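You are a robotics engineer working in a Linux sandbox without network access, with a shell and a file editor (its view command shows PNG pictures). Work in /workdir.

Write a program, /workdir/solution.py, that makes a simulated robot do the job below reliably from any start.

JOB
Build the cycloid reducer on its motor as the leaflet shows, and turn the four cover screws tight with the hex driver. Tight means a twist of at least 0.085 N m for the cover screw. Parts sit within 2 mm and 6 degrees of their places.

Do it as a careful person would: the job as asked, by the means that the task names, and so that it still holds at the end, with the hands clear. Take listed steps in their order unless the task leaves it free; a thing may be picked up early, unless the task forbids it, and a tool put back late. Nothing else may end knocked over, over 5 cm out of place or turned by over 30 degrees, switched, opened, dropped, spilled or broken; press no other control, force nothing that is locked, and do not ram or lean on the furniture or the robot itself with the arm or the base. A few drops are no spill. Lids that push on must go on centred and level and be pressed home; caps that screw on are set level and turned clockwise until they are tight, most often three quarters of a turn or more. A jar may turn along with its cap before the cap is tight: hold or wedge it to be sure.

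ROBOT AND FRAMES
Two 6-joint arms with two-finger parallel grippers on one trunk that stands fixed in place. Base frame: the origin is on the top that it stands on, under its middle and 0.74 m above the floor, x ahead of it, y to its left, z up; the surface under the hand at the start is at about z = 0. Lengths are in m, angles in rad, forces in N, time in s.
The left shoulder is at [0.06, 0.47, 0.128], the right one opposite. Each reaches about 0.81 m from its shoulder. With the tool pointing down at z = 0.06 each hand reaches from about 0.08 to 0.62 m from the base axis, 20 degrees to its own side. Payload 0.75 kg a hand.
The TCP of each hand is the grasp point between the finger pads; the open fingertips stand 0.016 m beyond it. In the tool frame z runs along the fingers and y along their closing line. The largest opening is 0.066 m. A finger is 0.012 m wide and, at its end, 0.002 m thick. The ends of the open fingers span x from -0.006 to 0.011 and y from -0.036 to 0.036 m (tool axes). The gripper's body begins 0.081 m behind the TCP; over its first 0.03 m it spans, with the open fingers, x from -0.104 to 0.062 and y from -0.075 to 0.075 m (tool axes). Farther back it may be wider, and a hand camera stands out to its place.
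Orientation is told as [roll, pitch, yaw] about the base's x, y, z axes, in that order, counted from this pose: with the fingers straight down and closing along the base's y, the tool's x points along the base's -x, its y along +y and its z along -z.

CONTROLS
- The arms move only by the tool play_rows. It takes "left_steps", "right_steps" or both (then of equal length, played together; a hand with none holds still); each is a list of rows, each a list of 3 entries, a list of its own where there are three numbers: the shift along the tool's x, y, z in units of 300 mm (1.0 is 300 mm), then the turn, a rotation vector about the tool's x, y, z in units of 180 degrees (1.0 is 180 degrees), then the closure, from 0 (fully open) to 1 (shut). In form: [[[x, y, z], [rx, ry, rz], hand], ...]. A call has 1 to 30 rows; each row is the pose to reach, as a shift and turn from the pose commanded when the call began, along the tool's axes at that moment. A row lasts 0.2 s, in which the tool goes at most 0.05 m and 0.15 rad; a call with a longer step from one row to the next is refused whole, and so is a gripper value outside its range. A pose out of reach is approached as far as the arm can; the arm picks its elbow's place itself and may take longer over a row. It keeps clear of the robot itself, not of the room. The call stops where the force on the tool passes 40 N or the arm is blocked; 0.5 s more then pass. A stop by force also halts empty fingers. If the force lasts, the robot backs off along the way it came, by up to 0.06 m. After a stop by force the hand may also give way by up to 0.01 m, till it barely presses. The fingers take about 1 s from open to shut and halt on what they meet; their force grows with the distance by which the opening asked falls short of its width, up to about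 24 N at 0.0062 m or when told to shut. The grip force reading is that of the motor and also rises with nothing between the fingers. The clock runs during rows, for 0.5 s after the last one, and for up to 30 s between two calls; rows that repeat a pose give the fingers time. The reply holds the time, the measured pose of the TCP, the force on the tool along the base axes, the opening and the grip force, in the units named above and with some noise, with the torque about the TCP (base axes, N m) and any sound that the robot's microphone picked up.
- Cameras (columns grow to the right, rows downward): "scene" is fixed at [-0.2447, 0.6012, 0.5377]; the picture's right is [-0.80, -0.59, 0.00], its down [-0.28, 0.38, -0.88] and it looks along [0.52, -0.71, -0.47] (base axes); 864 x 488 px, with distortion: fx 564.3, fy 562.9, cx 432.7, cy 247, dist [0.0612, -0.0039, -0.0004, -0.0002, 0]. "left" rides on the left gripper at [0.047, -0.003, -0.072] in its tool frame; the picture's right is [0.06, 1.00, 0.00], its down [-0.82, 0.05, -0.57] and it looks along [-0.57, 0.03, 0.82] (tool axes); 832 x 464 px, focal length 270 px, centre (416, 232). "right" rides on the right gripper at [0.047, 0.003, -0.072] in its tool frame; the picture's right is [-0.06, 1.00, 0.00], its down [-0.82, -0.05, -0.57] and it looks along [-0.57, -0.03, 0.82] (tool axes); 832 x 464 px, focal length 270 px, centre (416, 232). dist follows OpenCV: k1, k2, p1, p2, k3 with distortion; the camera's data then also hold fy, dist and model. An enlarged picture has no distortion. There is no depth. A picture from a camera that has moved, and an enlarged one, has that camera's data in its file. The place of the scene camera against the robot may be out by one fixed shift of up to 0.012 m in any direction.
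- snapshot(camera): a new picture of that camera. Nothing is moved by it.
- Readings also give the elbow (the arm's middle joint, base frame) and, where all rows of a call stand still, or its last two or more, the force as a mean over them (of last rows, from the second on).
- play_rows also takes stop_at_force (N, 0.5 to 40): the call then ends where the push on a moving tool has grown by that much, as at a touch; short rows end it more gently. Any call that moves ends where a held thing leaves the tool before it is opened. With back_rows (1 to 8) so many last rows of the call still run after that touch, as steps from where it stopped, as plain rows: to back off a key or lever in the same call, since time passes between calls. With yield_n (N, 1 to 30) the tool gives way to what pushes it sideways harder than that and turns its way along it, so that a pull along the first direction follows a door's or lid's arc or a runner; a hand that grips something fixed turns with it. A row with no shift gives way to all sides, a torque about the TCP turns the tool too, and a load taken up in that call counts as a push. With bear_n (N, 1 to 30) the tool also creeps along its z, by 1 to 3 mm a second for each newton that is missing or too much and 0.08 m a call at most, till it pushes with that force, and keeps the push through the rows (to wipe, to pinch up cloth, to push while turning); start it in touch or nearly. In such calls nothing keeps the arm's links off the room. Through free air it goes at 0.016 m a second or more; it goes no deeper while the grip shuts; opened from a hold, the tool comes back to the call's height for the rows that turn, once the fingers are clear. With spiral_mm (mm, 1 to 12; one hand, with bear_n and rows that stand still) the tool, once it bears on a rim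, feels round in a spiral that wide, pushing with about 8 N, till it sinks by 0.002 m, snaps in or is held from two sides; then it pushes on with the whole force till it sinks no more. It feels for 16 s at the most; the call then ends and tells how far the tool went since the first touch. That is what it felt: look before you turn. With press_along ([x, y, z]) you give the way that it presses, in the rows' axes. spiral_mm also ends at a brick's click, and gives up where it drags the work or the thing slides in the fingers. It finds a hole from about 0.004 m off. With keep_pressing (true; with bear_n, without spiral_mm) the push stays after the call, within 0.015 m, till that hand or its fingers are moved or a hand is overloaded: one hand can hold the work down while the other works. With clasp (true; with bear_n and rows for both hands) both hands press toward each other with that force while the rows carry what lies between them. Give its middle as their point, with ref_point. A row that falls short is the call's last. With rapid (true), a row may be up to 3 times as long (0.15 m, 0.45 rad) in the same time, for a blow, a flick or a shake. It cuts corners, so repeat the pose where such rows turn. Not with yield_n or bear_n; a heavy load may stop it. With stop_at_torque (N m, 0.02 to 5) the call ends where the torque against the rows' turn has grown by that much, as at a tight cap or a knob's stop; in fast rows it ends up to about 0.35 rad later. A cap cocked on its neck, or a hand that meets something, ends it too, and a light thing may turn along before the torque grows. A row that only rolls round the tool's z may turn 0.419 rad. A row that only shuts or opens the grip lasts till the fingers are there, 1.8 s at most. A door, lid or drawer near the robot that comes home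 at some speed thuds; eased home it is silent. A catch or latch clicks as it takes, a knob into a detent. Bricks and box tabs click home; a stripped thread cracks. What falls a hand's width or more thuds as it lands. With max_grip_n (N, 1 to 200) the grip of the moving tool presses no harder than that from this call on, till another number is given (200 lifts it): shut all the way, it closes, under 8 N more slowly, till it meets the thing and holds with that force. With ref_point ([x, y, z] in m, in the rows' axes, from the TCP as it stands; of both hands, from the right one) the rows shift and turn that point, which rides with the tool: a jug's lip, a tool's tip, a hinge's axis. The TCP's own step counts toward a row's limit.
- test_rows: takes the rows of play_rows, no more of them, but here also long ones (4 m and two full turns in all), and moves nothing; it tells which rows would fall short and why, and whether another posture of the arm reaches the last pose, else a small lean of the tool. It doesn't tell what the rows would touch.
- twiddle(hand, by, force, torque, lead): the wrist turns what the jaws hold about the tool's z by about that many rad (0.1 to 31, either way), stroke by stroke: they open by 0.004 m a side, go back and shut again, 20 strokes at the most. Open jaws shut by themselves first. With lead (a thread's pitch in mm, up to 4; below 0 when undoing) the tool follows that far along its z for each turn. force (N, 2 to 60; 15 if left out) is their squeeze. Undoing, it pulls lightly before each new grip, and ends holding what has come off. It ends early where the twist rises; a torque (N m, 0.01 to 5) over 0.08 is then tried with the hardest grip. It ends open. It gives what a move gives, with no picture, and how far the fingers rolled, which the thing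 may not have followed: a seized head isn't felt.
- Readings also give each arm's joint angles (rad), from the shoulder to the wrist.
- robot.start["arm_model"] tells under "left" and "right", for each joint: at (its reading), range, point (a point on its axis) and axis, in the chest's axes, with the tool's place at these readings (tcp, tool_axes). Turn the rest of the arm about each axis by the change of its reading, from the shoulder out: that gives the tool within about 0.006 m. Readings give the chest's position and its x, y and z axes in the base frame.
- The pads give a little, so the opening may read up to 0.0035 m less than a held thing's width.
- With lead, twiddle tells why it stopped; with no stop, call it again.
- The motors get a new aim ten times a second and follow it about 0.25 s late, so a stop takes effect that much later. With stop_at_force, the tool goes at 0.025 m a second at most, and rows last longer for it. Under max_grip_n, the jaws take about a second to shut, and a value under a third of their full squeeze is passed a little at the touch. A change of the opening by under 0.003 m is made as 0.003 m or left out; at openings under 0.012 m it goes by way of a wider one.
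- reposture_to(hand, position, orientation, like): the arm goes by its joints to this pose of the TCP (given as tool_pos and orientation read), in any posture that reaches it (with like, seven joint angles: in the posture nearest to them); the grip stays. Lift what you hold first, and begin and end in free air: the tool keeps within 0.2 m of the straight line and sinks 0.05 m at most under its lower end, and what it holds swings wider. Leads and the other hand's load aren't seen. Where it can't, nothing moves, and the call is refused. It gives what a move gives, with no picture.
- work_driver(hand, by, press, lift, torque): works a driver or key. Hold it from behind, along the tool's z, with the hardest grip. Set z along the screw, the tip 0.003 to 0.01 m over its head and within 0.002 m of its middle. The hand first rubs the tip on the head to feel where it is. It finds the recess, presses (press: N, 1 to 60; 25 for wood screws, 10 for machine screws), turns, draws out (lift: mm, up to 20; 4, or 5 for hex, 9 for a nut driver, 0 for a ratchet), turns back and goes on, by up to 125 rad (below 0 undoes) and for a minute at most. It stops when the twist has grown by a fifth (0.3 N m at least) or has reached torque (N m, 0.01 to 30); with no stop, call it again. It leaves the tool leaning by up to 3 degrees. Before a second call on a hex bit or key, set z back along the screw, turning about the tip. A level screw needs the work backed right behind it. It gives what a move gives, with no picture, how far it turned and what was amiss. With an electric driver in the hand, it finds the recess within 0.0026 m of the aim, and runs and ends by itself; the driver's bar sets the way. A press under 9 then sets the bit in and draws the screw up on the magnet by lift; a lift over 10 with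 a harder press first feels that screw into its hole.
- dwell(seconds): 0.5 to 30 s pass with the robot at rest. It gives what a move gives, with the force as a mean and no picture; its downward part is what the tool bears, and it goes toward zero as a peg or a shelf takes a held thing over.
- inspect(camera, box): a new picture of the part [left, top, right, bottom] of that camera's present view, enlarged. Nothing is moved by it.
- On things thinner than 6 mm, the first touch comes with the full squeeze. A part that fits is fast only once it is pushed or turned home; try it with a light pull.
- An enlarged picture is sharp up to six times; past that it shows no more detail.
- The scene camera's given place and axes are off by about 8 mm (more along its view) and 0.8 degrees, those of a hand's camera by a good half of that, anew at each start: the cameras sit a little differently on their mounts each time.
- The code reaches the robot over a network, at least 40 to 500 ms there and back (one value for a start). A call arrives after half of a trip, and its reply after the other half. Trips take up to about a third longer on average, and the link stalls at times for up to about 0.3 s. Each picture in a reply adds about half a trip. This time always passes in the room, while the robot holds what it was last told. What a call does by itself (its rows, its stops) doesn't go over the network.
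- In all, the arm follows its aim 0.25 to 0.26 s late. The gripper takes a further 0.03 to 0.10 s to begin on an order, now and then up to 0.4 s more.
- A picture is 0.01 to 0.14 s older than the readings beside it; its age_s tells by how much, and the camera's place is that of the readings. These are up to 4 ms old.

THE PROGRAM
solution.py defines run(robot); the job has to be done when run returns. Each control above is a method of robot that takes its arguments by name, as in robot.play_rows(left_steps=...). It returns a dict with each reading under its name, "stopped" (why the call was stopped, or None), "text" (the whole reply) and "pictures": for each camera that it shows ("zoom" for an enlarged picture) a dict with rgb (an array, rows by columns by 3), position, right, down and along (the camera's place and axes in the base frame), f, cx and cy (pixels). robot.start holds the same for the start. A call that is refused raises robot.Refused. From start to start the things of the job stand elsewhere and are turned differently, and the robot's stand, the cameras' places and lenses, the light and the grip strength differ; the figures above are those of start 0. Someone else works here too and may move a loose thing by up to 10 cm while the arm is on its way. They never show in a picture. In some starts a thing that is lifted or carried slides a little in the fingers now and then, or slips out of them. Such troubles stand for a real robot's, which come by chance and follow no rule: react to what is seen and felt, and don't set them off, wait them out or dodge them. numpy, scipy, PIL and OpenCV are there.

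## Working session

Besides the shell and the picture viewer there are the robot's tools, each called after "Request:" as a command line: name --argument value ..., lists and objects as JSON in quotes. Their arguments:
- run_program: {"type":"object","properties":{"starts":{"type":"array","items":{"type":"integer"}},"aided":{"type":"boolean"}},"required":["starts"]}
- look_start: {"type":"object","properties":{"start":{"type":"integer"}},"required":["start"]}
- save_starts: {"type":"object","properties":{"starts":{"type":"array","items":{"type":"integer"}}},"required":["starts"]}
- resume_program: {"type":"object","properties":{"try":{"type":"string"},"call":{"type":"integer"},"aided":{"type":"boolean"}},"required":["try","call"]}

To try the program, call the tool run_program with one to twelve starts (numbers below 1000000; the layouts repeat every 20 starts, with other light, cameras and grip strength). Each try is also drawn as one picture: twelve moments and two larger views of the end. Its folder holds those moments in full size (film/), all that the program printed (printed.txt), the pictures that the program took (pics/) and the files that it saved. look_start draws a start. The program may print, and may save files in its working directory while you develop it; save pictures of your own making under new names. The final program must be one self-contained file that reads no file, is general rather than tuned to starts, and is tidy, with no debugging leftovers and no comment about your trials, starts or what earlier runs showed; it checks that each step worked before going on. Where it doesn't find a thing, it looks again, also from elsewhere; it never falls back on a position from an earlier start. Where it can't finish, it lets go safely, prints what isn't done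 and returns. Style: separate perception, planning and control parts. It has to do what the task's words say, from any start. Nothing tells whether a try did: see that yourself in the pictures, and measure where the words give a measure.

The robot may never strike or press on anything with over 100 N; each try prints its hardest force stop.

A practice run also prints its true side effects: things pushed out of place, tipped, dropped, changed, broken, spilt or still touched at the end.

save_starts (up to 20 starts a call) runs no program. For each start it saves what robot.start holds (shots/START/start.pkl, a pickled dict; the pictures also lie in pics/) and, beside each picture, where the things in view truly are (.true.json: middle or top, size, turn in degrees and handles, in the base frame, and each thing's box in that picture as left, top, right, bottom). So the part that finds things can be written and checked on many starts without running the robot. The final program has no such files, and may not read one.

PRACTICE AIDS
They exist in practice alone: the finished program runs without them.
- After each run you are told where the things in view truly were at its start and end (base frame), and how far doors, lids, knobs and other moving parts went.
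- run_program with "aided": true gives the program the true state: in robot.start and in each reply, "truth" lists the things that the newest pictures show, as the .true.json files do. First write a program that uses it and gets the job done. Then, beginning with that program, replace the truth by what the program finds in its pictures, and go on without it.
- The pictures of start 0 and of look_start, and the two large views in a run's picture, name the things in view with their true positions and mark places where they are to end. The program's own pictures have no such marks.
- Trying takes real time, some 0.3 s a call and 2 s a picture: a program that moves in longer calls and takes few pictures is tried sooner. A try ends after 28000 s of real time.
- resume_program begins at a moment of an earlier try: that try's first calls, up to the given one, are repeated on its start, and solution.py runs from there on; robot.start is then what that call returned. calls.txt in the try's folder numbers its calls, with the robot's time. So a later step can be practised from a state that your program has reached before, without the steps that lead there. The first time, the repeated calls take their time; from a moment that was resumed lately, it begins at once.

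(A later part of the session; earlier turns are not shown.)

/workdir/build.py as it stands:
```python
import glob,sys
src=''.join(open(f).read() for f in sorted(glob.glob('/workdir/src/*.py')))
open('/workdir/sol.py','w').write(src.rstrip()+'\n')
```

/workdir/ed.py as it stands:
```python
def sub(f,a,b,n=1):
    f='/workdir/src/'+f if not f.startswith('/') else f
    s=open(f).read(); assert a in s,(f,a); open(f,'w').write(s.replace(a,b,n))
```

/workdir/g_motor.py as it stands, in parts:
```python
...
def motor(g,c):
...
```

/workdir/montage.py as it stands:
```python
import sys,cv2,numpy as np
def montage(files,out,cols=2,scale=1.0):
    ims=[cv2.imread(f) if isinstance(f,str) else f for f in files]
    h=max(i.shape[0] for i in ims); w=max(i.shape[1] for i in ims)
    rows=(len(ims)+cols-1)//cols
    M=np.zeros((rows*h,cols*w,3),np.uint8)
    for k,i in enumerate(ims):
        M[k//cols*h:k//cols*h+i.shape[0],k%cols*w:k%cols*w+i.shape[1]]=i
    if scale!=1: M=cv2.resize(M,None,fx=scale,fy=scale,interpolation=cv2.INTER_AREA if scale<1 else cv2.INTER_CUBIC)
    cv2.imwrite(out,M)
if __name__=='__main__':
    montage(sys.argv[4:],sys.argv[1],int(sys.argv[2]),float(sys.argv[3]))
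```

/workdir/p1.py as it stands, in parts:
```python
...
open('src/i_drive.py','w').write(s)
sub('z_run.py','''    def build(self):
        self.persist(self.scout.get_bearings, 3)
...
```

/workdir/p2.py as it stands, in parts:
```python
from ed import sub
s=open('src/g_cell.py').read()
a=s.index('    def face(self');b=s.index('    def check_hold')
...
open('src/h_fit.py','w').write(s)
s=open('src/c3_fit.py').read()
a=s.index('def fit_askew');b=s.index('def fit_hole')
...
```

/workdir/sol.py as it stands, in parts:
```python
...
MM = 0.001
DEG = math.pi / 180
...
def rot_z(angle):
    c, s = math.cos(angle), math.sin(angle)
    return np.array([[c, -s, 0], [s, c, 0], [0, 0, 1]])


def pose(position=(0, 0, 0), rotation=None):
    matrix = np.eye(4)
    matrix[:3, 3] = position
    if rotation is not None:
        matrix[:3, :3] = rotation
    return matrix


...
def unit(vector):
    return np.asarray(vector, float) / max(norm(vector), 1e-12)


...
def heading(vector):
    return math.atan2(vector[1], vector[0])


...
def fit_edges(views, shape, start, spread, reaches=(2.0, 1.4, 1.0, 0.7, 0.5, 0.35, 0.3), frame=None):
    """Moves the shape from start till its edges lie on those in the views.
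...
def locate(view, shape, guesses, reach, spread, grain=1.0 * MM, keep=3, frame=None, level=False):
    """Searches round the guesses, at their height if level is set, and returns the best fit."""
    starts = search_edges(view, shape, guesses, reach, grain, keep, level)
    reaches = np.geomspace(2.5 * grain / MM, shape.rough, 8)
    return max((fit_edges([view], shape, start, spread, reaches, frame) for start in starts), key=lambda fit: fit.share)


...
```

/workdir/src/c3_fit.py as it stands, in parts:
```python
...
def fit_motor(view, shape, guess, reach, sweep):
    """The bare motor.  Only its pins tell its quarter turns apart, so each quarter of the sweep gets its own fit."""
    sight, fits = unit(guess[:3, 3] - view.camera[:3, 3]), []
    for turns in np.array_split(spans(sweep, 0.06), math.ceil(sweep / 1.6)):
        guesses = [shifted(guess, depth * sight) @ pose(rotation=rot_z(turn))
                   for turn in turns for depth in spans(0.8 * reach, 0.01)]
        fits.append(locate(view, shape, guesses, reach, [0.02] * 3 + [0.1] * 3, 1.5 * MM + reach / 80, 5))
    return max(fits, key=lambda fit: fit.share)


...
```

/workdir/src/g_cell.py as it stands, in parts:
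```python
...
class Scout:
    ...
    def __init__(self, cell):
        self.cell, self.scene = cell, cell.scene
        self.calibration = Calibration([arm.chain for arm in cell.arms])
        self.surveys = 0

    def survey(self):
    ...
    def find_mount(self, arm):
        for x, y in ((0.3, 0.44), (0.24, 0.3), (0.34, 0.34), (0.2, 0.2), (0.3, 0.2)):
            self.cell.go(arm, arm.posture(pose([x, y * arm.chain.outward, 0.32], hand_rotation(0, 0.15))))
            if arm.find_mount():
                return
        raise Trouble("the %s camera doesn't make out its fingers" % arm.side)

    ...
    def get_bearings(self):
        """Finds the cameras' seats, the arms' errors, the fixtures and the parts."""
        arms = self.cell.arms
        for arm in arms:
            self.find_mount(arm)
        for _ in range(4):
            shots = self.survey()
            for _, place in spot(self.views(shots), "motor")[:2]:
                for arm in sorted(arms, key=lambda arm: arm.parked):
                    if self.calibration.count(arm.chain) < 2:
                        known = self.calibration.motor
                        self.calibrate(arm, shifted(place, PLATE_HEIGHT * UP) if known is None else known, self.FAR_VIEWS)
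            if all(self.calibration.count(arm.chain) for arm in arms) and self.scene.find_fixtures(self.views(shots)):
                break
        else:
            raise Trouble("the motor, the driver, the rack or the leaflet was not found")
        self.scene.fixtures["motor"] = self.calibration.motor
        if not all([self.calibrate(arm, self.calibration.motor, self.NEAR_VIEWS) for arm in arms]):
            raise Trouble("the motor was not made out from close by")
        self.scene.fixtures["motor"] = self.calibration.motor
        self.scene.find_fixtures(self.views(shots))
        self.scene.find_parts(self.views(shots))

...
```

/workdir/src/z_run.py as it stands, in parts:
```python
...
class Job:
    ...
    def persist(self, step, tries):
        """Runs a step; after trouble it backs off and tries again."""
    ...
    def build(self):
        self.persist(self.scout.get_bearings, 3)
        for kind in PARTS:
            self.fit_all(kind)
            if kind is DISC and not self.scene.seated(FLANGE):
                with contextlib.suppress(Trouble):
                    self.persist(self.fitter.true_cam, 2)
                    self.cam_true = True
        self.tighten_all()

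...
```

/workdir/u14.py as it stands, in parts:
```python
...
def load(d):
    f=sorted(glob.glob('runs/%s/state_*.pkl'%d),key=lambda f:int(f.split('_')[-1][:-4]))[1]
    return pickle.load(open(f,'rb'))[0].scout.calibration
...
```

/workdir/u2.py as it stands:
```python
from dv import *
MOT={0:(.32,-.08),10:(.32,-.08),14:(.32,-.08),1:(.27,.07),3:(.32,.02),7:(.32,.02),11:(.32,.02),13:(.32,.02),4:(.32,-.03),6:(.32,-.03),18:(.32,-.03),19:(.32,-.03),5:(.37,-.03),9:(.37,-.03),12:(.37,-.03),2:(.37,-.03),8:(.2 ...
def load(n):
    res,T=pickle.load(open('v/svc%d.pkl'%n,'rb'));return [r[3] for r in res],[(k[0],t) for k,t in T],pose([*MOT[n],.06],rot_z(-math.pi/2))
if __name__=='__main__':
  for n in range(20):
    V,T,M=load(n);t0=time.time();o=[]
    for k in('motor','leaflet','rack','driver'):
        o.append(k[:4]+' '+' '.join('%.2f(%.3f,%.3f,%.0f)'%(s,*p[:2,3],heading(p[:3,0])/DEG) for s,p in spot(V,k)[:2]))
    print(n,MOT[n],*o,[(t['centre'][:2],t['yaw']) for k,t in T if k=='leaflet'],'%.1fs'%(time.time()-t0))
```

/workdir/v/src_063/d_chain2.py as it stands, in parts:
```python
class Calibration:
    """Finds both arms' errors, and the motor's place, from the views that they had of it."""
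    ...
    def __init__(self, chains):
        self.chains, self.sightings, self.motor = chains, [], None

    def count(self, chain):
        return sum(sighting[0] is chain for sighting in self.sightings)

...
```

```bash
cd /workdir && cat src/c2_spot.py && head -c 3500 runs/073_start145/log.txt
```

```text
# ======================================================================================
# Perception: the own fingers, and things on the bench by their colours
# ======================================================================================


def finger_outline(opening):
    """For each finger (mm, hand frame): outer root, outer tip, the two inner tips, inner root."""
    corners = np.array([[13.4, 12.9, -8.0], [8.6, 1.5, 17.0], [8.6, 0, 17.0], [-1.25, -0.1, 16.7], [-14.1, 3.5, -18.3]])
    return [(corners + (0, opening / 2 / MM, 0)) * (1, side, 1) for side in (-1, 1)]


def finger_shape(opening):
    shape = Shape(0.8)
    for outer_root, outer_tip, front, back, inner_root in finger_outline(opening):
        for a, b in ((outer_tip, outer_root), (front, back), (back, inner_root)):
            shape.path([a + 0.5 * unit(b - a), b - 0.5 * unit(b - a)])
    return shape


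def block_fingers(view, hand, opening):
    for outer_root, outer_tip, front, back, inner_root in finger_outline(opening):
        knuckle = outer_tip + 1.75 * (outer_root - outer_tip)
        root = back + 2.1 * (inner_root - back)
        outward = (0, math.copysign(250, root[1]), 0)
        for corners in ([knuckle, outer_tip, front, back, root], [knuckle, root, root + outward, knuckle + outward]):
            view.block(view.project(apply(hand, np.array(corners) * MM)), grow=view.f / 130)


def colour_masks(view):
    """Which pixels have which colour, judged against the bench's green."""
    tone = np.log(cv2.GaussianBlur(view.rgb.astype(np.float32), (0, 0), 0.8) + 8)
    red, blue, light = tone[..., 0] - tone[..., 1], tone[..., 2] - tone[..., 1], tone[..., 1]
    green = (np.abs(red + blue + 0.26) < 0.13) & (np.abs(red - blue) < 0.22) & (light > 4.3) & (view.blocked == 0)
    bench = [np.median(c[green]) for c in (red, blue, light)] if green.mean() > 0.02 else [-0.12, -0.12, 5.1]
    red, blue, light = red - bench[0], blue - bench[1], light - bench[2]
    hue, chroma = np.degrees(np.arctan2(blue, red)), np.hypot(red, blue)
    masks = {
        "bench": (red + blue < 0.13) & (chroma < 0.2) & (light > -0.9),
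        "brass": (np.abs(hue + 73) < 18) & (chroma > 0.35),
        "orange": (np.abs(hue + 40) < 15) & (chroma > 0.5),
        "red": (np.abs(hue + 2) < 18) & (chroma > 0.6),
        "blue": (np.abs(hue - 138) < 25) & (chroma > 0.4),
        "black": (light < -0.85) & (chroma < 0.45),
        "dark": (light < -0.6) & (chroma < 0.5) & ~((red + blue < 0.1) & (light > -0.85)),
        "pale": (red + blue > 0.14) & (chroma < 0.4) & (light > -0.5),
    }
    masks.update(grey=~masks["bench"] & (chroma < 0.4), ground=masks["bench"] | masks["brass"], dull=~masks["pale"])
    masks["any"] = True
    return {name: (mask & (view.blocked == 0)).astype(np.float32) for name, mask in masks.items()}


def annulus(inner, outer):
    return lambda x, y: (np.hypot(x, y) >= inner) & (np.hypot(x, y) <= outer)


def oblong(low, high, half):
    return lambda x, y: (x >= low) & (x <= high) & (np.abs(y) <= half)


def frame(inside, outside):
    return lambda x, y: outside(x, y) & ~inside(x, y)


def cross(reach, half):
    return lambda x, y: annulus(25, reach)(x, y) & (np.abs(np.abs(x) - np.abs(y)) < half * math.sqrt(2))


def screw_patch(x, y):
    return oblong(-11, 5, 2.3)(x, y) | oblong(5, 10.5, 4.3)(x, y)


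# kind: half its size and the grain (mm), the turns to try, the least score, and its patches,
# each with colour, height (mm), region and weight.
PATTERNS = {
    "roller": (17, 1.0, [0], 0.3, [("brass", 16, annulus(4.0, 6.3), 1), ("bench", 8, annulus(12, 16), 1.5)]),
    "cam": (22, 1.5, [0], 0.35, [("red", 17, annulus(7, 11), 1), ("ground", 8, annulus(17, 21), 1)]),
    "disc": (50, 3.0, [0], 0.4, [("orange", 8, annulus(0, 38), 1), ("ground", 4, annulus(43, 49), 0.5)]),
    "flange": (46, 2.0, [0], 0.3, [("dark", 16, annulus(0, 28), 2), ("ground", 16, annulus(36, 45), 1)]),
    "bearing": (32, 1.5, [0], 0.4, [("grey", 12, annulus(13, 20), 1), ("ground", 6, annulus(26, 31), 1.5),
                                    ("bench", 6, annulus(0, 7), 0.3)]),
    "cover": (84, 3.0, np.arange(0, 90, 6), 0.5, [("blue", 5, cross(80, 8), 1), ("blue", 15, annulus(21, 26), 0.3)]),
    "screw": (20, 1.0, np.arange(0, 360, 15), 0.4,
              [("black", 4, screw_patch, 1), ("ground", 4, frame(oblong(-14, 14, 7), oblong(-18, 18, 11)), 2),
               ("ground", 4, frame(oblong(-11, 2, 4.2), oblong(-11, 2, 6.5)), 0.4)]),
    "driver": (26, 2.0, [0], 0.6, [("red", 128, annulus(8, 13), 1), ("ground", 128, annulus(20, 25), 0.15)]),
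    "rack": (102, 2.0, np.arange(0, 180, 3), 0.5,
             [("brass", 16, oblong(-88, 88, 11), 1), ("bench", 8, frame(oblong(-93, 93, 15), oblong(-99, 99, 21)), 0.5)]),
    "leaflet": (240, 5.0, np.arange(-30, 31, 2), 0.3,
                [("pale", 4, oblong(2, 14, 208), 1), ("bench", 0, oblong(-18, -4, 208), 0.5),
                 ("bench", 0, frame(oblong(0, 16, 220), oblong(0, 16, 238)), 1)]),
    "motor": (104, 4.0, np.arange(0, 90, 10), 0.4, [("pale", 60, oblong(-60, 60, 60), 1), ("dull", 60, annulus(92, 104), 2)]),
}


def bench_window(view, margin):
    """The least and the greatest x and y of the bench that the view shows from steeply enough."""
    eye = view.camera[:3, 3]
    border = view.on_level([(x, y) for x in (0, view.width) for y in (0, view.height)], 0.0)[:, :2]
    return (np.maximum(border.min(0) - margin, eye[:2] - 0.1 - 0.8 * eye[2]),
            np.minimum(border.max(0) + margin, eye[:2] + 0.1 + 0.8 * eye[2]))


def level_map(view, image, height, corner, grain, cells):
    """The image as it lies on a level plane; rows run along y and columns along x."""
    to_world = np.array([[grain, 0, corner[0]], [0, grain, corner[1]], [0, 0, height], [0, 0, 1]])
    lens = np.array([[view.f, 0, view.middle[0] - 0.5], [0, view.f, view.middle[1] - 0.5], [0, 0, 1]])
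    to_image = lens @ inverse(view.camera)[:3] @ to_world
    flat = cv2.warpPerspective(image, to_image, cells, flags=cv2.INTER_LINEAR | cv2.WARP_INVERSE_MAP)
    ahead = to_image[2, 0] * np.arange(cells[0]) + to_image[2, 1] * np.arange(cells[1])[:, None] + to_image[2, 2]
    return flat * (ahead > 0).astype(np.float32)


@functools.cache
def stencils(kind):
    """For each patch of a pattern, its kernels at all the turns."""
    half, grain, turns, _, patches = PATTERNS[kind]
    x, y = np.meshgrid(*[np.arange(-round(half / grain), round(half / grain) + 1) * grain] * 2)
    cos, sin = (f(np.radians(turns))[:, None, None] for f in (np.cos, np.sin))
    regions = [region(x * cos + y * sin, y * cos - x * sin) for _, _, region, _ in patches]
    return [(region / region.sum((1, 2), keepdims=True)).astype(np.float32) for region in regions]


def pattern_score(kind, maps, kernels):
    score = 1
    for layers, kernel, (_, _, _, weight) in zip(maps, kernels, PATTERNS[kind][4]):
        hits, shown = (cv2.filter2D(layer, -1, kernel, borderType=cv2.BORDER_CONSTANT) for layer in layers)
        score = score * np.maximum(hits / np.maximum(shown, 0.8), 0) ** weight
    return score


def spot(views, kind):
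    """Places on the bench that look like this kind of thing in the views taken together, as (score, pose)."""
    half, grain, turns, least, patches = PATTERNS[kind]
    size = round(half / grain)
    borders = np.vstack([bench_window(view, half * MM) for view in views])
    corner = borders.min(0)
    cells = tuple(np.maximum((borders.max(0) - corner) / (grain * MM), 4).astype(int).tolist())
    maps = []
    for colour, height, _, _ in patches:
        hits, shown = (sum(level_map(view, view.colours[name], height * MM, corner, grain * MM, cells) for view in views)
                       for name in (colour, "any"))
        maps.append([hits / np.maximum(shown, 1), np.minimum(shown, 1)])
    kernels = [kernel.mean(0) for kernel in stencils(kind)]
    rough = pattern_score(kind, maps, kernels)
    found = []
    for _ in range(12):
        row, column = np.unravel_index(rough.argmax(), rough.shape)
        if rough[row, column] < least * (0.4 if len(turns) > 1 else 1):
            break
        cv2.circle(rough, (int(column), int(row)), size, 0, -1)
        span = round(1.4 * size)
        top, left = max(0, row - span), max(0, column - span)
        near = [[layer[top:row + span, left:column + span] for layer in layers] for layers in maps]
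        scores = np.array([pattern_score(kind, near, kernels) for kernels in zip(*stencils(kind))])
        turn, row, column = np.unravel_index(scores.argmax(), scores.shape)
        place = pose([*(corner + np.array([left + column, top + row]) * grain * MM), 0], rot_z(turns[turn] * DEG))
        if scores.max() > least and all(norm(place[:2, 3] - other[:2, 3]) > 0.6 * half * MM for _, other in found):
            found.append((float(scores.max()), place))
    return sorted(found, key=lambda item: -item[0])


[5 8s] 001_fingers 0.99/168 [-2.6 -2.   0.3 -0.3 -0.4 -0.6]  0.1s
[8 11s] 002_fingers 1.00/155 [-1.1  0.   6.2  0.2 -0.2  0.7]  0.1s
[35 48s] 003_motor 0.58/1307 [ 0.5 24.5 -6.5  0.8  2.2 -8.8]  3.3s
[38 58s] 004_motor 0.81/1194 [ -1.3 -30.   -9.1  -4.2  -5.2 -88.6]  2.9s
[40 64s] 005_motor 0.13/1260 [17.5 15.4 12.3  3.   1.6 -6.8]  0.3s
[42 68s] 006_motor 0.16/1187 [ -6.2 -13.4   1.9   3.9  -0.8  -6. ]  0.3s
[44 72s] 007_motor 0.14/1276 [-12.3 -10.1  -5.5   0.1  -0.9   0.7]  0.2s
[44 72s] find_fixtures -> False {'unknown': ([0.0, 0.0], 0)}
[69 108s] find_fixtures -> False {'unknown': ([0.0, 0.0], 0)}
[96 148s] 008_motor 0.13/1314 [ 1.2  1.1  9.4 -0.5  0.7 -6.8]  0.3s
[98 151s] 009_motor 0.13/1262 [16.1 16.  12.2  3.   2.  -6.5]  0.3s
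[100 156s] 010_motor 0.16/1166 [ -7.1 -13.1   3.2   1.5  -0.1  -6.6]  0.3s
[102 159s] 011_motor 0.14/1280 [ -7.5  -7.  -11.2   1.1  -1.2   6.5]  0.3s
[105 168s] 012_motor 0.57/1227 [-8.6  4.5  1.4  4.1  4.   0.5]  0.3s
[107 171s] 013_motor 0.60/1292 [-1.2  1.8 -0.3  0.1 -0.1  0.3]  0.3s
[107 171s] find_fixtures -> False {'unknown': ([0.0, 0.0], 0)}
[134 211s] 014_motor 0.14/1293 [10.6  7.8 13.7 -0.1 -1.1 -4.7]  0.3s
[136 214s] 015_motor 0.13/1320 [16.2 19.3 -1.3  0.4 -3.7 -6.2]  0.3s
[138 218s] 016_motor 0.14/1315 [15.7 -5.4  5.4  2.1  3.  -2.7]  0.3s
[140 222s] 017_motor 0.17/1257 [ -0.8 -19.4 -10.8  -1.    2.7  -2.4]  0.3s
[142 224s] 018_motor 0.16/1316 [ 4.1  5.1 14.5 -0.2  2.6  0.5]  0.3s
[144 228s] 019_motor 0.17/1315 [16.  17.5  2.7 -2.8 -2.5  4.8]  0.3s
[146 232s] 020_motor 0.13/1316 [ 21.7 -10.8  -3.3   2.    0.9  -5.6]  0.3s
[148 236s] 021_motor 0.16/1263 [ -0.6 -16.4  -7.1   1.   -1.4  -0.8]  0.3s
[148 236s] find_fixtures -> False {'unknown': ([0.0, 0.0], 0)}
[148 236s] TROUBLE Trouble('the motor, the driver, the rack or the leaflet was not found')
[152 245s] 022_fingers 1.00/167 [-0.   0.   0.  -0.1 -0.1 -0. ]  0.1s
[155 249s] 023_fingers 1.00/155 [-0.  -0.   0.   0.1 -0.   0. ]  0.1s
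[183 290s] 024_motor 0.14/1319 [ 5.   6.6 16.3 -1.9  0.1 -0.2]  0.3s
[185 293s] 025_motor 0.15/1315 [16.3 17.6  2.9 -2.2 -2.7  5.2]  0.3s
[187 298s] 026_motor 0.14/1316 [17.  -6.3  6.8  1.5  1.5 -1.7]  0.3s
[189 302s] 027_motor 0.16/1298 [  9.7 -12.1 -18.3  -0.8  -1.4   3.7]  0.3s
[189 302s] find_fixtures -> False {'unknown': ([0.0, 0.0], 0)}
[217 346s] 028_motor 0.14/1268 [10.   5.5 18.1 -1.5 -4.2 -6. ]  0.3s
[219 349s] 029_motor 0.16/1315 [16.2 17.4  1.7 -2.9 -2.9  4.8]  0.3s
[221 354s] 030_motor 0.14/1317 [19.  -3.   2.4  3.2 -0.9 -2.8]  0.3s
[223 357s] 031_motor 0.16/1261 [ -0.7 -18.7  -5.3   0.4  -0.9  -0.8]  0.2s
[225 359s] 032_motor 0.14/1321 [ 5.9 -1.1 10.9  0.2  0.6  6.2]  0.3s
[227 363s] 033_motor 0.15/1316 [16.5 17.6  2.5 -2.7 -2.4  5. ]  0.3s
[229 367s] 034_motor 0.13/1319 [13.5 -1.2 -0.9  1.8 -0.8  3.3]  0.3s
[231 371s] 035_motor 0.17/1288 [  8.3 -13.8 -18.5  -0.2  -0.4   3.1]  0.3s
[231 371s] find_fixtures -> False {'unknown': ([0.0, 0.0], 0)}
[259 415s] 036_motor 0.14/1320 [ 5.6  3.1 16.5  0.  -0.3  0.7]  0.3s
[261 419s] 037_motor 0.13/1318 [18.  21.3 -0.8  0.9 -1.6  3.9]  0.3s
[263 423s] 038_motor 0.13/1317 [17.  -6.9  7.5  0.7  0.4 -2.3]  0.3s
[265 427s] 039_motor 0.18/1242 [ -1.4 -19.2  -9.7   0.4   0.3  -2.4]  0.3s
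[265 427s] find_fixtures -> False {'unknown': ([0.0, 0.0], 0)}
[293 470s] 040_motor 0.13/1285 [10.2  4.9 18.  -0.5  0.5 -2.6]  0.3s
[295 474s] 041_motor 0.14/1317 [17.  19.3  1.2 -0.9 -4.8  3.5]  0.3s
[297 478s] 042_motor 0.13/1317 [16.1 -6.5  8.8 -0.   1.3 -2.2]  0.2s
[299 482s] 043_m
```

```bash
cd /workdir && R=runs/073_start145 && python3 montage.py v/a.png 3 0.6 $R/fits/003_motor.jpg $R/fits/004_motor.jpg $R/fits/005_motor.jpg $R/fits/006_motor.jpg $R/fits/012_motor.jpg $R/fits/013_motor.jpg; ls $R/pics | head -30
```

```text
000_left.json
000_left.png
000_right.json
000_right.png
000_scene.json
000_scene.png
006_zoom.json
006_zoom.png
010_zoom.json
010_zoom.png
012_zoom.json
012_zoom.png
015_zoom.json
015_zoom.png
017_zoom.json
017_zoom.png
019_zoom.json
019_zoom.png
022_zoom.json
022_zoom.png
024_zoom.json
024_zoom.png
028_zoom.json
028_zoom.png
030_zoom.json
030_zoom.png
033_zoom.json
033_zoom.png
035_zoom.json
035_zoom.png
```

View /workdir/v/a.png

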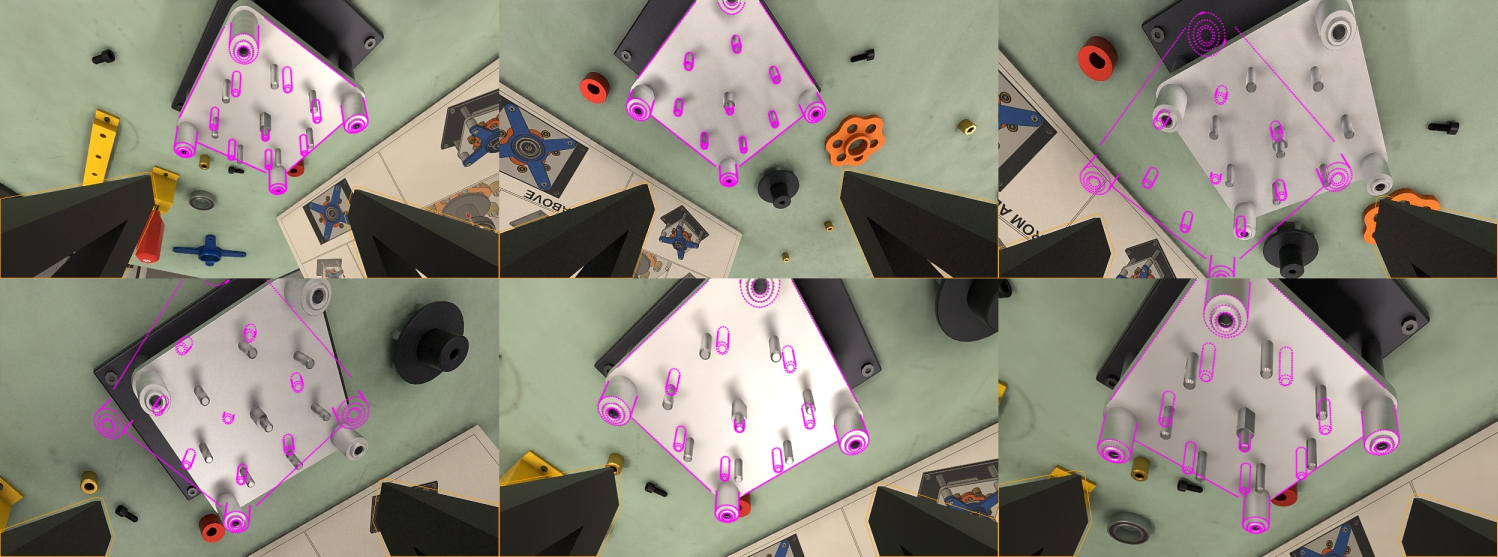

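```bash
cd /workdir && sed -n 95,259p src/b_vision.py
```

```text
        self.walls.append(np.array([*at, radius, low, high]) * MM)
        return self.solid(radius, low, high, at)

    def add(self, other, placement):
        """Takes in another shape that stands upright at this pose."""
        self.points = np.vstack([self.points, apply(placement, other.points)])
        self.tangents = np.vstack([self.tangents, other.tangents @ placement[:3, :3].T])
        for mine, theirs in ((self.walls, other.walls), (self.solids, other.solids)):
            for x, y, radius, low, high in theirs:
                foot = apply(placement, [x, y, low])
                mine.append(np.array([foot[0], foot[1], radius, foot[2], foot[2] + high - low]))
        return self

    def hides(self, points, eye):
        """For each point, whether a solid lies between it and the eye (one for all, or one for each)."""
        if not self.solids or not len(points):
            return np.zeros(len(points), bool)
        x, y, radius, low, high = np.array(self.solids).T[:, :, None]
        slack = 0.1 * MM
        way = eye - points
        rise = np.where(np.abs(way[:, 2]) < 1e-9, 1e-9, way[:, 2])
        a, b = (low + slack - points[:, 2]) / rise, (high - slack - points[:, 2]) / rise
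        enter, leave = np.maximum(np.minimum(a, b), 0), np.minimum(np.maximum(a, b), 1)
        dx, dy = points[:, 0] - x, points[:, 1] - y
        nearest = -(dx * way[:, 0] + dy * way[:, 1]) / (way[:, 0] ** 2 + way[:, 1] ** 2 + 1e-12)
        nearest = np.minimum(np.maximum(nearest, enter), leave)
        gap = np.hypot(dx + nearest * way[:, 0], dy + nearest * way[:, 1])
        return ((leave > enter) & (gap < radius - slack)).any(0)

    def edges(self, eye):
        """Points and tangents of the edges and outlines that an eye at this place can see."""
        points, tangents = [self.points], [self.tangents]
        for x, y, radius, low, high in self.walls:
            way = eye[:2] - (x, y)
            if norm(way) > 1.5 * radius:
                heights = np.arange(low + 0.7 * MM, high - 0.4 * MM, self.spacing * MM)
                for side in (-1, 1):
                    rim = (x, y, 0) + radius * level(heading(way) + side * math.acos(radius / norm(way)))
                    points.append(rim + heights[:, None] * UP)
                    tangents.append(np.tile(UP, (len(heights), 1)))
        points, tangents = np.vstack(points), np.vstack(tangents)
        seen = ~self.hides(points, eye)
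        if self.black:
            seen &= ~self.hides(points, 2 * points - eye)
        return points[seen], tangents[seen]


def visible_edges(view, shape, placement):
    """The shape's edge points that the view shows, with their pixels and normals."""
    local = inverse(view.camera) @ placement
    points, tangents = shape.edges(inverse(local)[:3, 3])
    pixels = view.pixels(apply(local, points))
    seen = view.shows(pixels) & (apply(local, points)[:, 2] > 0.02)
    points, pixels = points[seen], pixels[seen]
    along = view.pixels(apply(local, points + 0.1 * MM * tangents[seen])) - pixels
    along /= np.linalg.norm(along, axis=1, keepdims=True) + 1e-12
    return points, pixels, along[:, ::-1] * (-1, 1)


def nearest_edges(view, pixels, normals, reach):
    """For each pixel, how far along its normal the likeliest edge lies (nan where there is none)."""
    step = max(0.7, reach / 5)
    offsets = np.arange(-7, 8) * step
    line = pixels[:, None] + offsets[:, None] * normals[:, None]
    along = (normals[:, ::-1] * (-1.5, 1.5))[:, None]
    profile = sum(view.sample(line + k * along, step) for k in (-1, 0, 1)) / 3
    slope = np.linalg.norm(profile[:, 2:] - profile[:, :-2], axis=2)
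    before, here, after = slope[:, :-2], slope[:, 1:-1], slope[:, 2:]
    offsets = offsets[2:-2]
    peak = (here >= before) & (here > after) & (here > 5)
    merit = peak * np.sqrt(here) * np.exp(-(offsets / reach) ** 2)
    pick = np.arange(len(pixels)), merit.argmax(1)
    fine = 0.5 * (before[pick] - after[pick]) / np.minimum(before[pick] - 2 * here[pick] + after[pick], -1e-6)
    return np.where(merit[pick] > 0, offsets[pick[1]] + step * fine, np.nan)


class Fit:
    """A fitted pose, the share of its edges that were found, and the information in it (own frame)."""

    def __init__(self, placement, share=0.0, count=0, information=None):
        self.pose, self.share, self.count = placement, share, count
        self.information = np.zeros((6, 6)) if information is None else information


def fit_edges(views, shape, start, spread, reaches=(2.0, 1.4, 1.0, 0.7, 0.5, 0.35, 0.3), frame=None):
    """Moves the shape from start till its edges lie on those in the views.

    spread tells how far it may shift along, and turn about, the axes of a frame (by default those of the base);
    reaches are the distances (mm) over which the edges are sought, round by round.
    """
    placement, local = start, inverse(pose(start[:3, 3]) if frame is None else frame) @ start
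    turn = local[:3, :3]
    scaled = np.block([[turn, np.cross(local[:3, 3], turn.T).T], [0 * turn, turn]]) / np.array(spread)[:, None]
    stiffness = scaled.T @ scaled
    for reach in reaches:
        rows, gaps, noises, count = [], [], [], 0
        for view in views:
            points, pixels, normals = visible_edges(view, shape, placement)
            if not len(points):
                continue
            local = inverse(view.camera) @ placement
            in_camera = apply(local, points)
            per_mm = view.f * MM / np.median(in_camera[:, 2])
            found = nearest_edges(view, pixels, normals, max(reach * per_mm, 1.6))
            slant = -(normals * in_camera[:, :2]).sum(1) / in_camera[:, 2]
            pull = (np.column_stack([normals, slant]) * view.f / in_camera[:, 2:]) @ local[:3, :3]
            keep = ~np.isnan(found)
            rows.append(np.hstack([pull, np.cross(points, pull)])[keep])
            gaps.append(found[keep])
            noises.append(np.full(keep.sum(), max(reach * per_mm / 3.5, 0.45)))
            count += len(points)
        if sum(map(len, gaps)) < 10:
            return Fit(placement)
        noise = np.concatenate(noises)
        rows, gaps = np.vstack(rows) / noise[:, None], np.concatenate(gaps) / noise
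        strayed, step = pose_twist(inverse(start) @ placement), np.zeros(6)
        for width in (3.0, 2.0, 1.5, 1.0, 1.0, 1.0):
            weight = 0.15 / (1 + ((gaps - rows @ step) / width) ** 2)
            information = rows.T @ (rows * weight[:, None])
            step = np.linalg.solve(information + stiffness, rows.T @ (weight * gaps) - stiffness @ strayed)
        placement = placement @ twist_pose(step)
    return Fit(placement, float((np.abs(gaps - rows @ step) < 1.6).sum() / count), count, information)


def search_edges(view, shape, guesses, reach, grain, keep, level):
    """The best few poses among the guesses, each slid across the view by up to reach."""
    eye = view.camera[:3, 3]
    depth = apply(inverse(view.camera), guesses[0][:3, 3])[2]
    shrink = max(1.0, grain * view.f / depth)
    size = round(view.width / shrink), round(view.height / shrink)
    small = cv2.resize(view.blurred(0.7), size, interpolation=cv2.INTER_AREA)
    gx, gy = (cv2.Sobel(small, cv2.CV_32F, *order) / 4 for order in ((1, 0), (0, 1)))
    free = cv2.resize(view.blocked, size, interpolation=cv2.INTER_NEAREST) == 0
    slope = np.sqrt((gx * gx + gy * gy).sum(2))
    strength = slope / (slope + 12) * free
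    doubled = np.arctan2(2 * (gx * gy).sum(2), (gx * gx - gy * gy).sum(2))
    span = max(1, round(reach * view.f / depth / shrink))
    maps = [np.pad(cv2.GaussianBlur(strength * np.cos(doubled - k * math.pi / 4), (0, 0), 0.7), span)
            for k in range(8)]
    results = []
    for guess in guesses:
        _, pixels, normals = visible_edges(view, shape, guess)
        stride = max(1, len(pixels) // 400)
        cells = (pixels[::stride] * size / (view.width, view.height)).astype(int)
        kinds = np.round(np.arctan2(normals[::stride, 1], normals[::stride, 0]) / (math.pi / 8)).astype(int) % 8
        score = np.zeros((2 * span + 1, 2 * span + 1), np.float32)
        for (x, y), kind in zip(cells, kinds):
            score += maps[kind][y:y + 2 * span + 1, x:x + 2 * span + 1]
        for _ in range(2):
            y, x = np.unravel_index(score.argmax(), score.shape)
            old = view.project(guess[:3, 3])
            new = old + (np.array([x, y]) - span) * shrink
            place = view.on_level(new, guess[2, 3]) if level else eye + unit(view.ray(new)) * norm(guess[:3, 3] - eye)
            results.append((score[y, x] / (len(cells) + 20), pose(place, guess[:3, :3])))
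            score[max(0, y - 2):y + 3, max(0, x - 2):x + 3] = -np.inf
    return [placement for _, placement in sorted(results, key=lambda item: -item[0])[:keep]]


def locate(view, shape, guesses, reach, spread, grain=1.0 * MM, keep=3, frame=None, level=False):
    """Searches round the guesses, at their height if level is set, and returns the best fit."""
    starts = search_edges(view, shape, guesses, reach, grain, keep, level)
    reaches = np.geomspace(2.5 * grain / MM, shape.rough, 8)
    return max((fit_edges([view], shape, start, spread, reaches, frame) for start in starts), key=lambda fit: fit.share)
```

```bash
cd /workdir && python3 - <<'E'
from ed import sub
sub('c3_fit.py','''    """The bare motor.  Only its pins tell its quarter turns apart, so each quarter of the sweep gets its own fit."""
    sight, fits = unit(guess[:3, 3] - view.camera[:3, 3]), []
''','''    """The bare motor.  Only its pins tell its quarter turns apart, so these are compared once its outline is found."""
    sight, spread, fits = unit(guess[:3, 3] - view.camera[:3, 3]), [0.02] * 3 + [0.1] * 3, []
''')
sub('c3_fit.py','''        fits.append(locate(view, shape, guesses, reach, [0.02] * 3 + [0.1] * 3, 1.5 * MM + reach / 80, 5))
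    return max(fits, key=lambda fit: fit.share)
''','''        fits.append(locate(view, shape, guesses, reach, spread, 1.5 * MM + reach / 80, 5))
    outline = max(fits, key=lambda fit: fit.share).pose
    if sweep > math.pi:
        fits += [fit_edges([view], shape, outline @ pose(rotation=rot_z(k * math.pi / 2)), spread) for k in range(4)]
    return max(fits, key=lambda fit: fit.share)
''')
E
python3 build.py
cat > u49.py <<'E'
from dev import *
import glob
for f in sorted(glob.glob('runs/073*/fits/*_motor.pkl')):
    name,a,kw,P,tr=pickle.load(open(f,'rb'))
    if a[4]<3: continue
    v,sh,g,r,s=a
    fit=fit_motor(*a)
    q=[round(fit_edges([v],sh,fit.pose@pose(rotation=rot_z(k*math.pi/2)),[0.02]*3+[0.1]*3).share,2) for k in range(4)]
    print(f[5:17],f[-13:-10],round(fit.share,2),round(heading(fit.pose[:3,0])/DEG),q,'old',round(heading(P[:3,0])/DEG))
E
python3 u49.py
```

```text
073_start140 003 0.74 -89 [0.74, 0.53, 0.5, 0.52] old -89
073_start140 004 0.77 -90 [0.77, 0.53, 0.51, 0.53] old -90
073_start141 003 0.75 -93 [0.75, 0.54, 0.52, 0.53] old -93
073_start141 007 0.66 -92 [0.66, 0.48, 0.47, 0.48] old -92
073_start143 003 0.72 -92 [0.72, 0.51, 0.48, 0.5] old -92
073_start143 007 0.72 -95 [0.71, 0.49, 0.5, 0.49] old -95
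073_start145 003 0.86 -89 [0.86, 0.58, 0.57, 0.58] old 1
073_start145 004 0.81 -88 [0.81, 0.54, 0.51, 0.52] old -88
073_start146 003 0.77 -90 [0.77, 0.55, 0.51, 0.54] old -90
073_start146 005 0.77 -92 [0.77, 0.53, 0.53, 0.54] old -92
073_start148 003 0.7 -97 [0.69, 0.47, 0.45, 0.48] old -97
073_start148 005 0.79 -90 [0.78, 0.55, 0.54, 0.55] old -90
073_start152 003 0.73 -85 [0.73, 0.49, 0.48, 0.5] old -85
073_start152 005 0.77 -92 [0.77, 0.5, 0.49, 0.51] old -92
073_start156 003 0.83 -88 [0.83, 0.6, 0.57, 0.6] old -88
073_start156 007 0.78 -90 [0.77, 0.52, 0.52, 0.5] old -90
```

```bash
cd /workdir && python3 - <<'E'
from ed import sub
sub('d_chain2.py','''        self.chains, self.sightings, self.motor = chains, [], None
''','''        self.chains, self.sightings, self.motor = chains, [], None
        for chain in chains:
            chain.swivel, chain.offsets, chain.tip = 0.0, np.zeros(6), np.zeros(6)
''')
sub('g_cell.py','''        self.cell, self.scene = cell, cell.scene
        self.calibration = Calibration([arm.chain for arm in cell.arms])
        self.surveys = 0
''','''        self.cell, self.scene, self.calibration, self.surveys = cell, cell.scene, None, 0
''')
sub('g_cell.py','''        arms = self.cell.arms
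        for arm in arms:
            self.find_mount(arm)
        for _ in range(4):
''','''        arms = self.cell.arms
        self.calibration = Calibration([arm.chain for arm in arms])
        for arm in arms:
            self.find_mount(arm)
        for _ in range(2):
''')
sub('z_run.py','self.persist(self.scout.get_bearings, 3)','self.persist(self.scout.get_bearings, 6)')
E
python3 build.py; grep -n "TROUBLE\|=====" runs/073_start141/log.txt | cut -c1-150 | tail -22; ls runs/073_start141/fits | tail -12; ls runs/073_start141/*.pkl
```

```text
237:[661 994s] fit ===== screw 1
260:[722 1090s] fit ===== screw 2
283:[783 1184s] fit ===== screw 3
285:[787 1194s] TROUBLE Trouble('no way to bring the screw to its seat')
287:[814 1229s] fit ===== screw 3
289:[818 1242s] TROUBLE Trouble('no way to bring the screw to its seat')
291:[845 1282s] fit ===== screw 3
293:[848 1291s] TROUBLE Trouble('no way to bring the screw to its seat')
295:[874 1324s] fit ===== screw 3
297:[877 1333s] TROUBLE Trouble('no way to bring the screw to its seat')
299:[903 1370s] fit ===== screw 3
301:[906 1380s] TROUBLE Trouble('no way to bring the screw to its seat')
303:[932 1417s] fit ===== screw 3
305:[935 1428s] TROUBLE Trouble('no way to bring the screw to its seat')
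307:[961 1465s] fit ===== screw 3
309:[964 1474s] TROUBLE Trouble('no way to bring the screw to its seat')
311:[990 1508s] fit ===== screw 3
313:[994 1522s] TROUBLE Trouble('no way to bring the screw to its seat')
315:[1021 1564s] fit ===== screw 3
317:[1024 1572s] TROUBLE Trouble('no way to bring the screw to its seat')
319:[1050 1608s] fit ===== screw 3
321:[1053 1616s] TROUBLE Trouble('no way to bring the screw to its seat')
126_fallen_screw.jpg
126_fallen_screw.pkl
127_fallen_screw.jpg
127_fallen_screw.pkl
128_fallen_screw.jpg
128_fallen_screw.pkl
129_fallen_screw.jpg
129_fallen_screw.pkl
130_fallen_screw.jpg
130_fallen_screw.pkl
131_fallen_screw.jpg
131_fallen_screw.pkl
runs/073_start141/state_0.pkl
runs/073_start141/state_1054.pkl
runs/073_start141/state_136.pkl
runs/073_start141/state_171.pkl
runs/073_start141/state_206.pkl
runs/073_start141/state_240.pkl
runs/073_start141/state_274.pkl
runs/073_start141/state_309.pkl
runs/073_start141/state_344.pkl
runs/073_start141/state_380.pkl
runs/073_start141/state_414.pkl
runs/073_start141/state_419.pkl
runs/073_start141/state_456.pkl
runs/073_start141/state_511.pkl
runs/073_start141/state_551.pkl
runs/073_start141/state_661.pkl
runs/073_start141/state_722.pkl
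runs/073_start141/state_74.pkl
runs/073_start141/state_783.pkl
```

```bash
cd /workdir && grep -n "TROUBLE\|=====\|find_parts" runs/073_start152/log.txt | cut -c1-150 | tail -32; ls runs/073_start152/*.pkl | tr '\n' ' '; cat u6.py
```

```text
67:[200 387s] fit ===== roller 3
80:[234 441s] fit ===== roller 4
93:[268 498s] fit ===== roller 5
106:[303 558s] fit ===== roller 6
119:[338 624s] fit ===== cam 0
132:[376 695s] fit ===== disc 0
147:[417 775s] fit ===== flange 0
161:[455 838s] fit ===== bearing 0
184:[512 947s] fit ===== cover 0
199:[551 1017s] fit ===== screw 0
213:[586 1078s] fit ===== screw 1
236:[649 1194s] fit ===== screw 2
264:[748 1372s] find_parts -> {}
265:[748 1372s] TROUBLE Trouble('no screw is to be seen')
266:[773 1413s] find_parts -> {}
267:[773 1413s] TROUBLE Trouble('no screw is to be seen')
268:[798 1454s] find_parts -> {}
269:[798 1454s] TROUBLE Trouble('no screw is to be seen')
270:[823 1496s] find_parts -> {}
271:[823 1496s] TROUBLE Trouble('no screw is to be seen')
272:[848 1538s] find_parts -> {}
273:[848 1538s] TROUBLE Trouble('no screw is to be seen')
274:[873 1579s] find_parts -> {}
275:[873 1579s] TROUBLE Trouble('no screw is to be seen')
276:[898 1620s] find_parts -> {}
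277:[898 1620s] TROUBLE Trouble('no screw is to be seen')
278:[923 1661s] find_parts -> {}
279:[923 1661s] TROUBLE Trouble('no screw is to be seen')
280:[948 1702s] find_parts -> {}
281:[948 1702s] TROUBLE Trouble('no screw is to be seen')
282:[973 1743s] find_parts -> {}
283:[973 1743s] TROUBLE Trouble('no screw is to be seen')
runs/073_start152/state_0.pkl runs/073_start152/state_102.pkl runs/073_start152/state_166.pkl runs/073_start152/state_200.pkl runs/073_start152/state_234.pkl runs/073_start152/state_268.pkl runs/073_start152/state_303.pkl runs/073_start152/state_338.pkl runs/073_start152/state_376.pkl runs/073_start152/state_410.pkl runs/073_start152/state_417.pkl runs/073_start152/state_455.pkl runs/073_start152/state_512.pkl runs/073_start152/state_551.pkl runs/073_start152/state_586.pkl runs/073_start152/state_649.pkl runs/073_start152/state_68.pkl runs/073_start152/state_720.pkl runs/073_start152/state_973.pkl from u2 import *
class FA:
    def __init__(s,side): s.side=side;s.chain=Chain(side)
def scene(n):
    import os
    f='v/scene%d.pkl'%n
    if os.path.exists(f):
        fx,th,M=pickle.load(open(f,'rb'));S=Scene();S.fixtures=fx;K={k.name:k for k in PARTS+[DRIVER]};S.things=[Thing(K[k],p,s) for k,p,s in th];return S,M
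    V,T,M=load(n);S=Scene();S.find_fixtures(V,['rack','leaflet']);S.fixtures['motor']=M;S.find_parts(V);e=[]
    for k in PARTS:
        tr=[t for kk,t in T if kk==k.name]
        if len(S.loose(k))!=k.count: print(n,'MISSING',k.name)
        for t in S.loose(k):
            u=min(tr,key=lambda u:norm(t.middle-u['centre']));e.append(norm(t.middle-u['centre']))
            if k in(CAM,DISC,FLANGE): t.pose=pose(t.pose[:3,3],rot_z((u['yaw']+(0 if k is CAM else 30))*DEG))
    print(n,'max err %.1f'%(max(e)*1000),np.round(S.fixtures['rack'][:2,3]-M[:2,3],4))
    pickle.dump((S.fixtures,[(t.kind.name,t.pose,t.seated) for t in S.things],M),open(f,'wb'));return S,M
def seats(M):
    return [(ROLLER,M@pose([*p*MM,0]),.021) for p in PINS]+[(CAM,M@pose([.003,0,0]),.027),(DISC,M@pose([.003,0,0],rot_z(30*DEG)),.021),(FLANGE,M@pose([0,0,.0005],rot_z(30*DEG)),.021),(BEARING,M@pose([0,0,.045]),.006),(COVER,M@pose([0,0,.026]),.025)]+[(SCREW,M@pose([*p*MM,.025]),.008) for p in POSTS]
if __name__=='__main__':
  arms=[FA('left'),FA('right')]
  for n in map(int,sys.argv[1:]):
    S,M=scene(n);o=[];t0=time.time()
    for k,seat,entry in seats(M):
        t=min(S.loose(k),key=lambda t:norm(t.middle-seat[:3,3]));s=''
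        for leg in range(3):
            p,final=Planner(S,arms,t,[]).plan(seat,entry+.018)
            if not p.arm: s+='FAIL(%.2f,%.2f)'%tuple(t.middle[:2]);break
            s+='%s%.1f%s'%(p.arm.side[0],p.cost,'' if final else '>' if p.grasp.width==k.width else '>>');t.pose=p.target
            if final: break
        t.pose=seat if k is not BEARING else shifted(seat,-.023*UP);t.seated=True;o.append(s if k is ROLLER else k.name[:2]+':'+s)
    print(n,*o,'%.0fs'%(time.time()-t0),flush=True)
```

```bash
cd /workdir && sed -n 250,264p runs/073_start152/log.txt | cut -c1-170; R=runs/073_start152; ls $R/pics/*.png | tail -12 | tr '\n' ' '; python3 montage.py v/a.png 4 0.45 $(ls $R/pics/*.png | tail -12); python3 montage.py v/b.png 2 0.8 runs/073_start141/fits/130_fallen_screw.jpg runs/073_start141/fits/131_fallen_screw.jpg
```

```text
[689 1278s]   lower -> [-0.2  0.8 -0.5  0.4 -0.  -0.3] F[3.8, 8.9, 6.8]
[691 1282s]  take -> w 8.4
[692 1287s]  insert right lean 50
[693 1287s]   104_held_screw 0.72/231 [ 0.7 -0.3 -1.4 -0.7 -0.4 -0.1] true-err [-13.1  -0.8   1. ] tilt 1 0.2s
[694 1287s]   105_assembly 0.63/1011 [-0.2  1.   0.4 -0.1  0.5 -0. ]  0.3s
[695 1287s]   106_hole 0.84/43 [-0.5 -0.6  0.  -0.  -0.  -0. ]  0.0s
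[698 1294s]   sink -> [ 0.5 -0.3 -0.8 -0.3 -0.   0.2] trim [-0.4 -1.  -1.6]
[702 1300s]   lower -> [ 0.7  0.4  9.3  0.1 -0.7  0.3] F[-0.6, 3.6, 8.8]
[704 1302s]   107_held_screw 0.77/216 [ 1.1 -0.3 -0.2 -0.8 -3.3 -0. ] true-err [-12.8  -1.1   0.9] tilt 3 0.3s
[705 1302s]   108_assembly 0.63/1027 [-0.   0.9  0.5 -0.2  0.6 -0.1]  0.3s
[706 1302s]   109_hole 0.75/56 [-0.1 -0.1  0.   0.  -0.  -0. ]  0.0s
[709 1309s]   sink -> [-0.1 -0.9 -1.1 -0.3  0.1 -0.2] trim [-0.  -1.   1.2]
[716 1318s]   lower -> [ 0.1 -0.8  0.2  0.3  0.1 -0.1] F[-1.5, -5.2, 1.1]
[720 1324s]  110_placed_screw 0.98/191 [ 0.  -0.7 -0.5  0.7  0.5 -0. ] true-err [-13.6  -1.    0.4] tilt 0 0.0s
[748 1372s] find_parts -> {}
runs/073_start152/pics/976_zoom.png runs/073_start152/pics/978_zoom.png runs/073_start152/pics/980_zoom.png runs/073_start152/pics/982_zoom.png runs/073_start152/pics/984_zoom.png runs/073_start152/pics/986_zoom.png runs/073_start152/pics/988_zoom.png runs/073_start152/pics/990_zoom.png runs/073_start152/pics/992_zoom.png runs/073_start152/pics/994_zoom.png runs/073_start152/pics/996_zoom.png runs/073_start152/pics/998_zoom.png 
```

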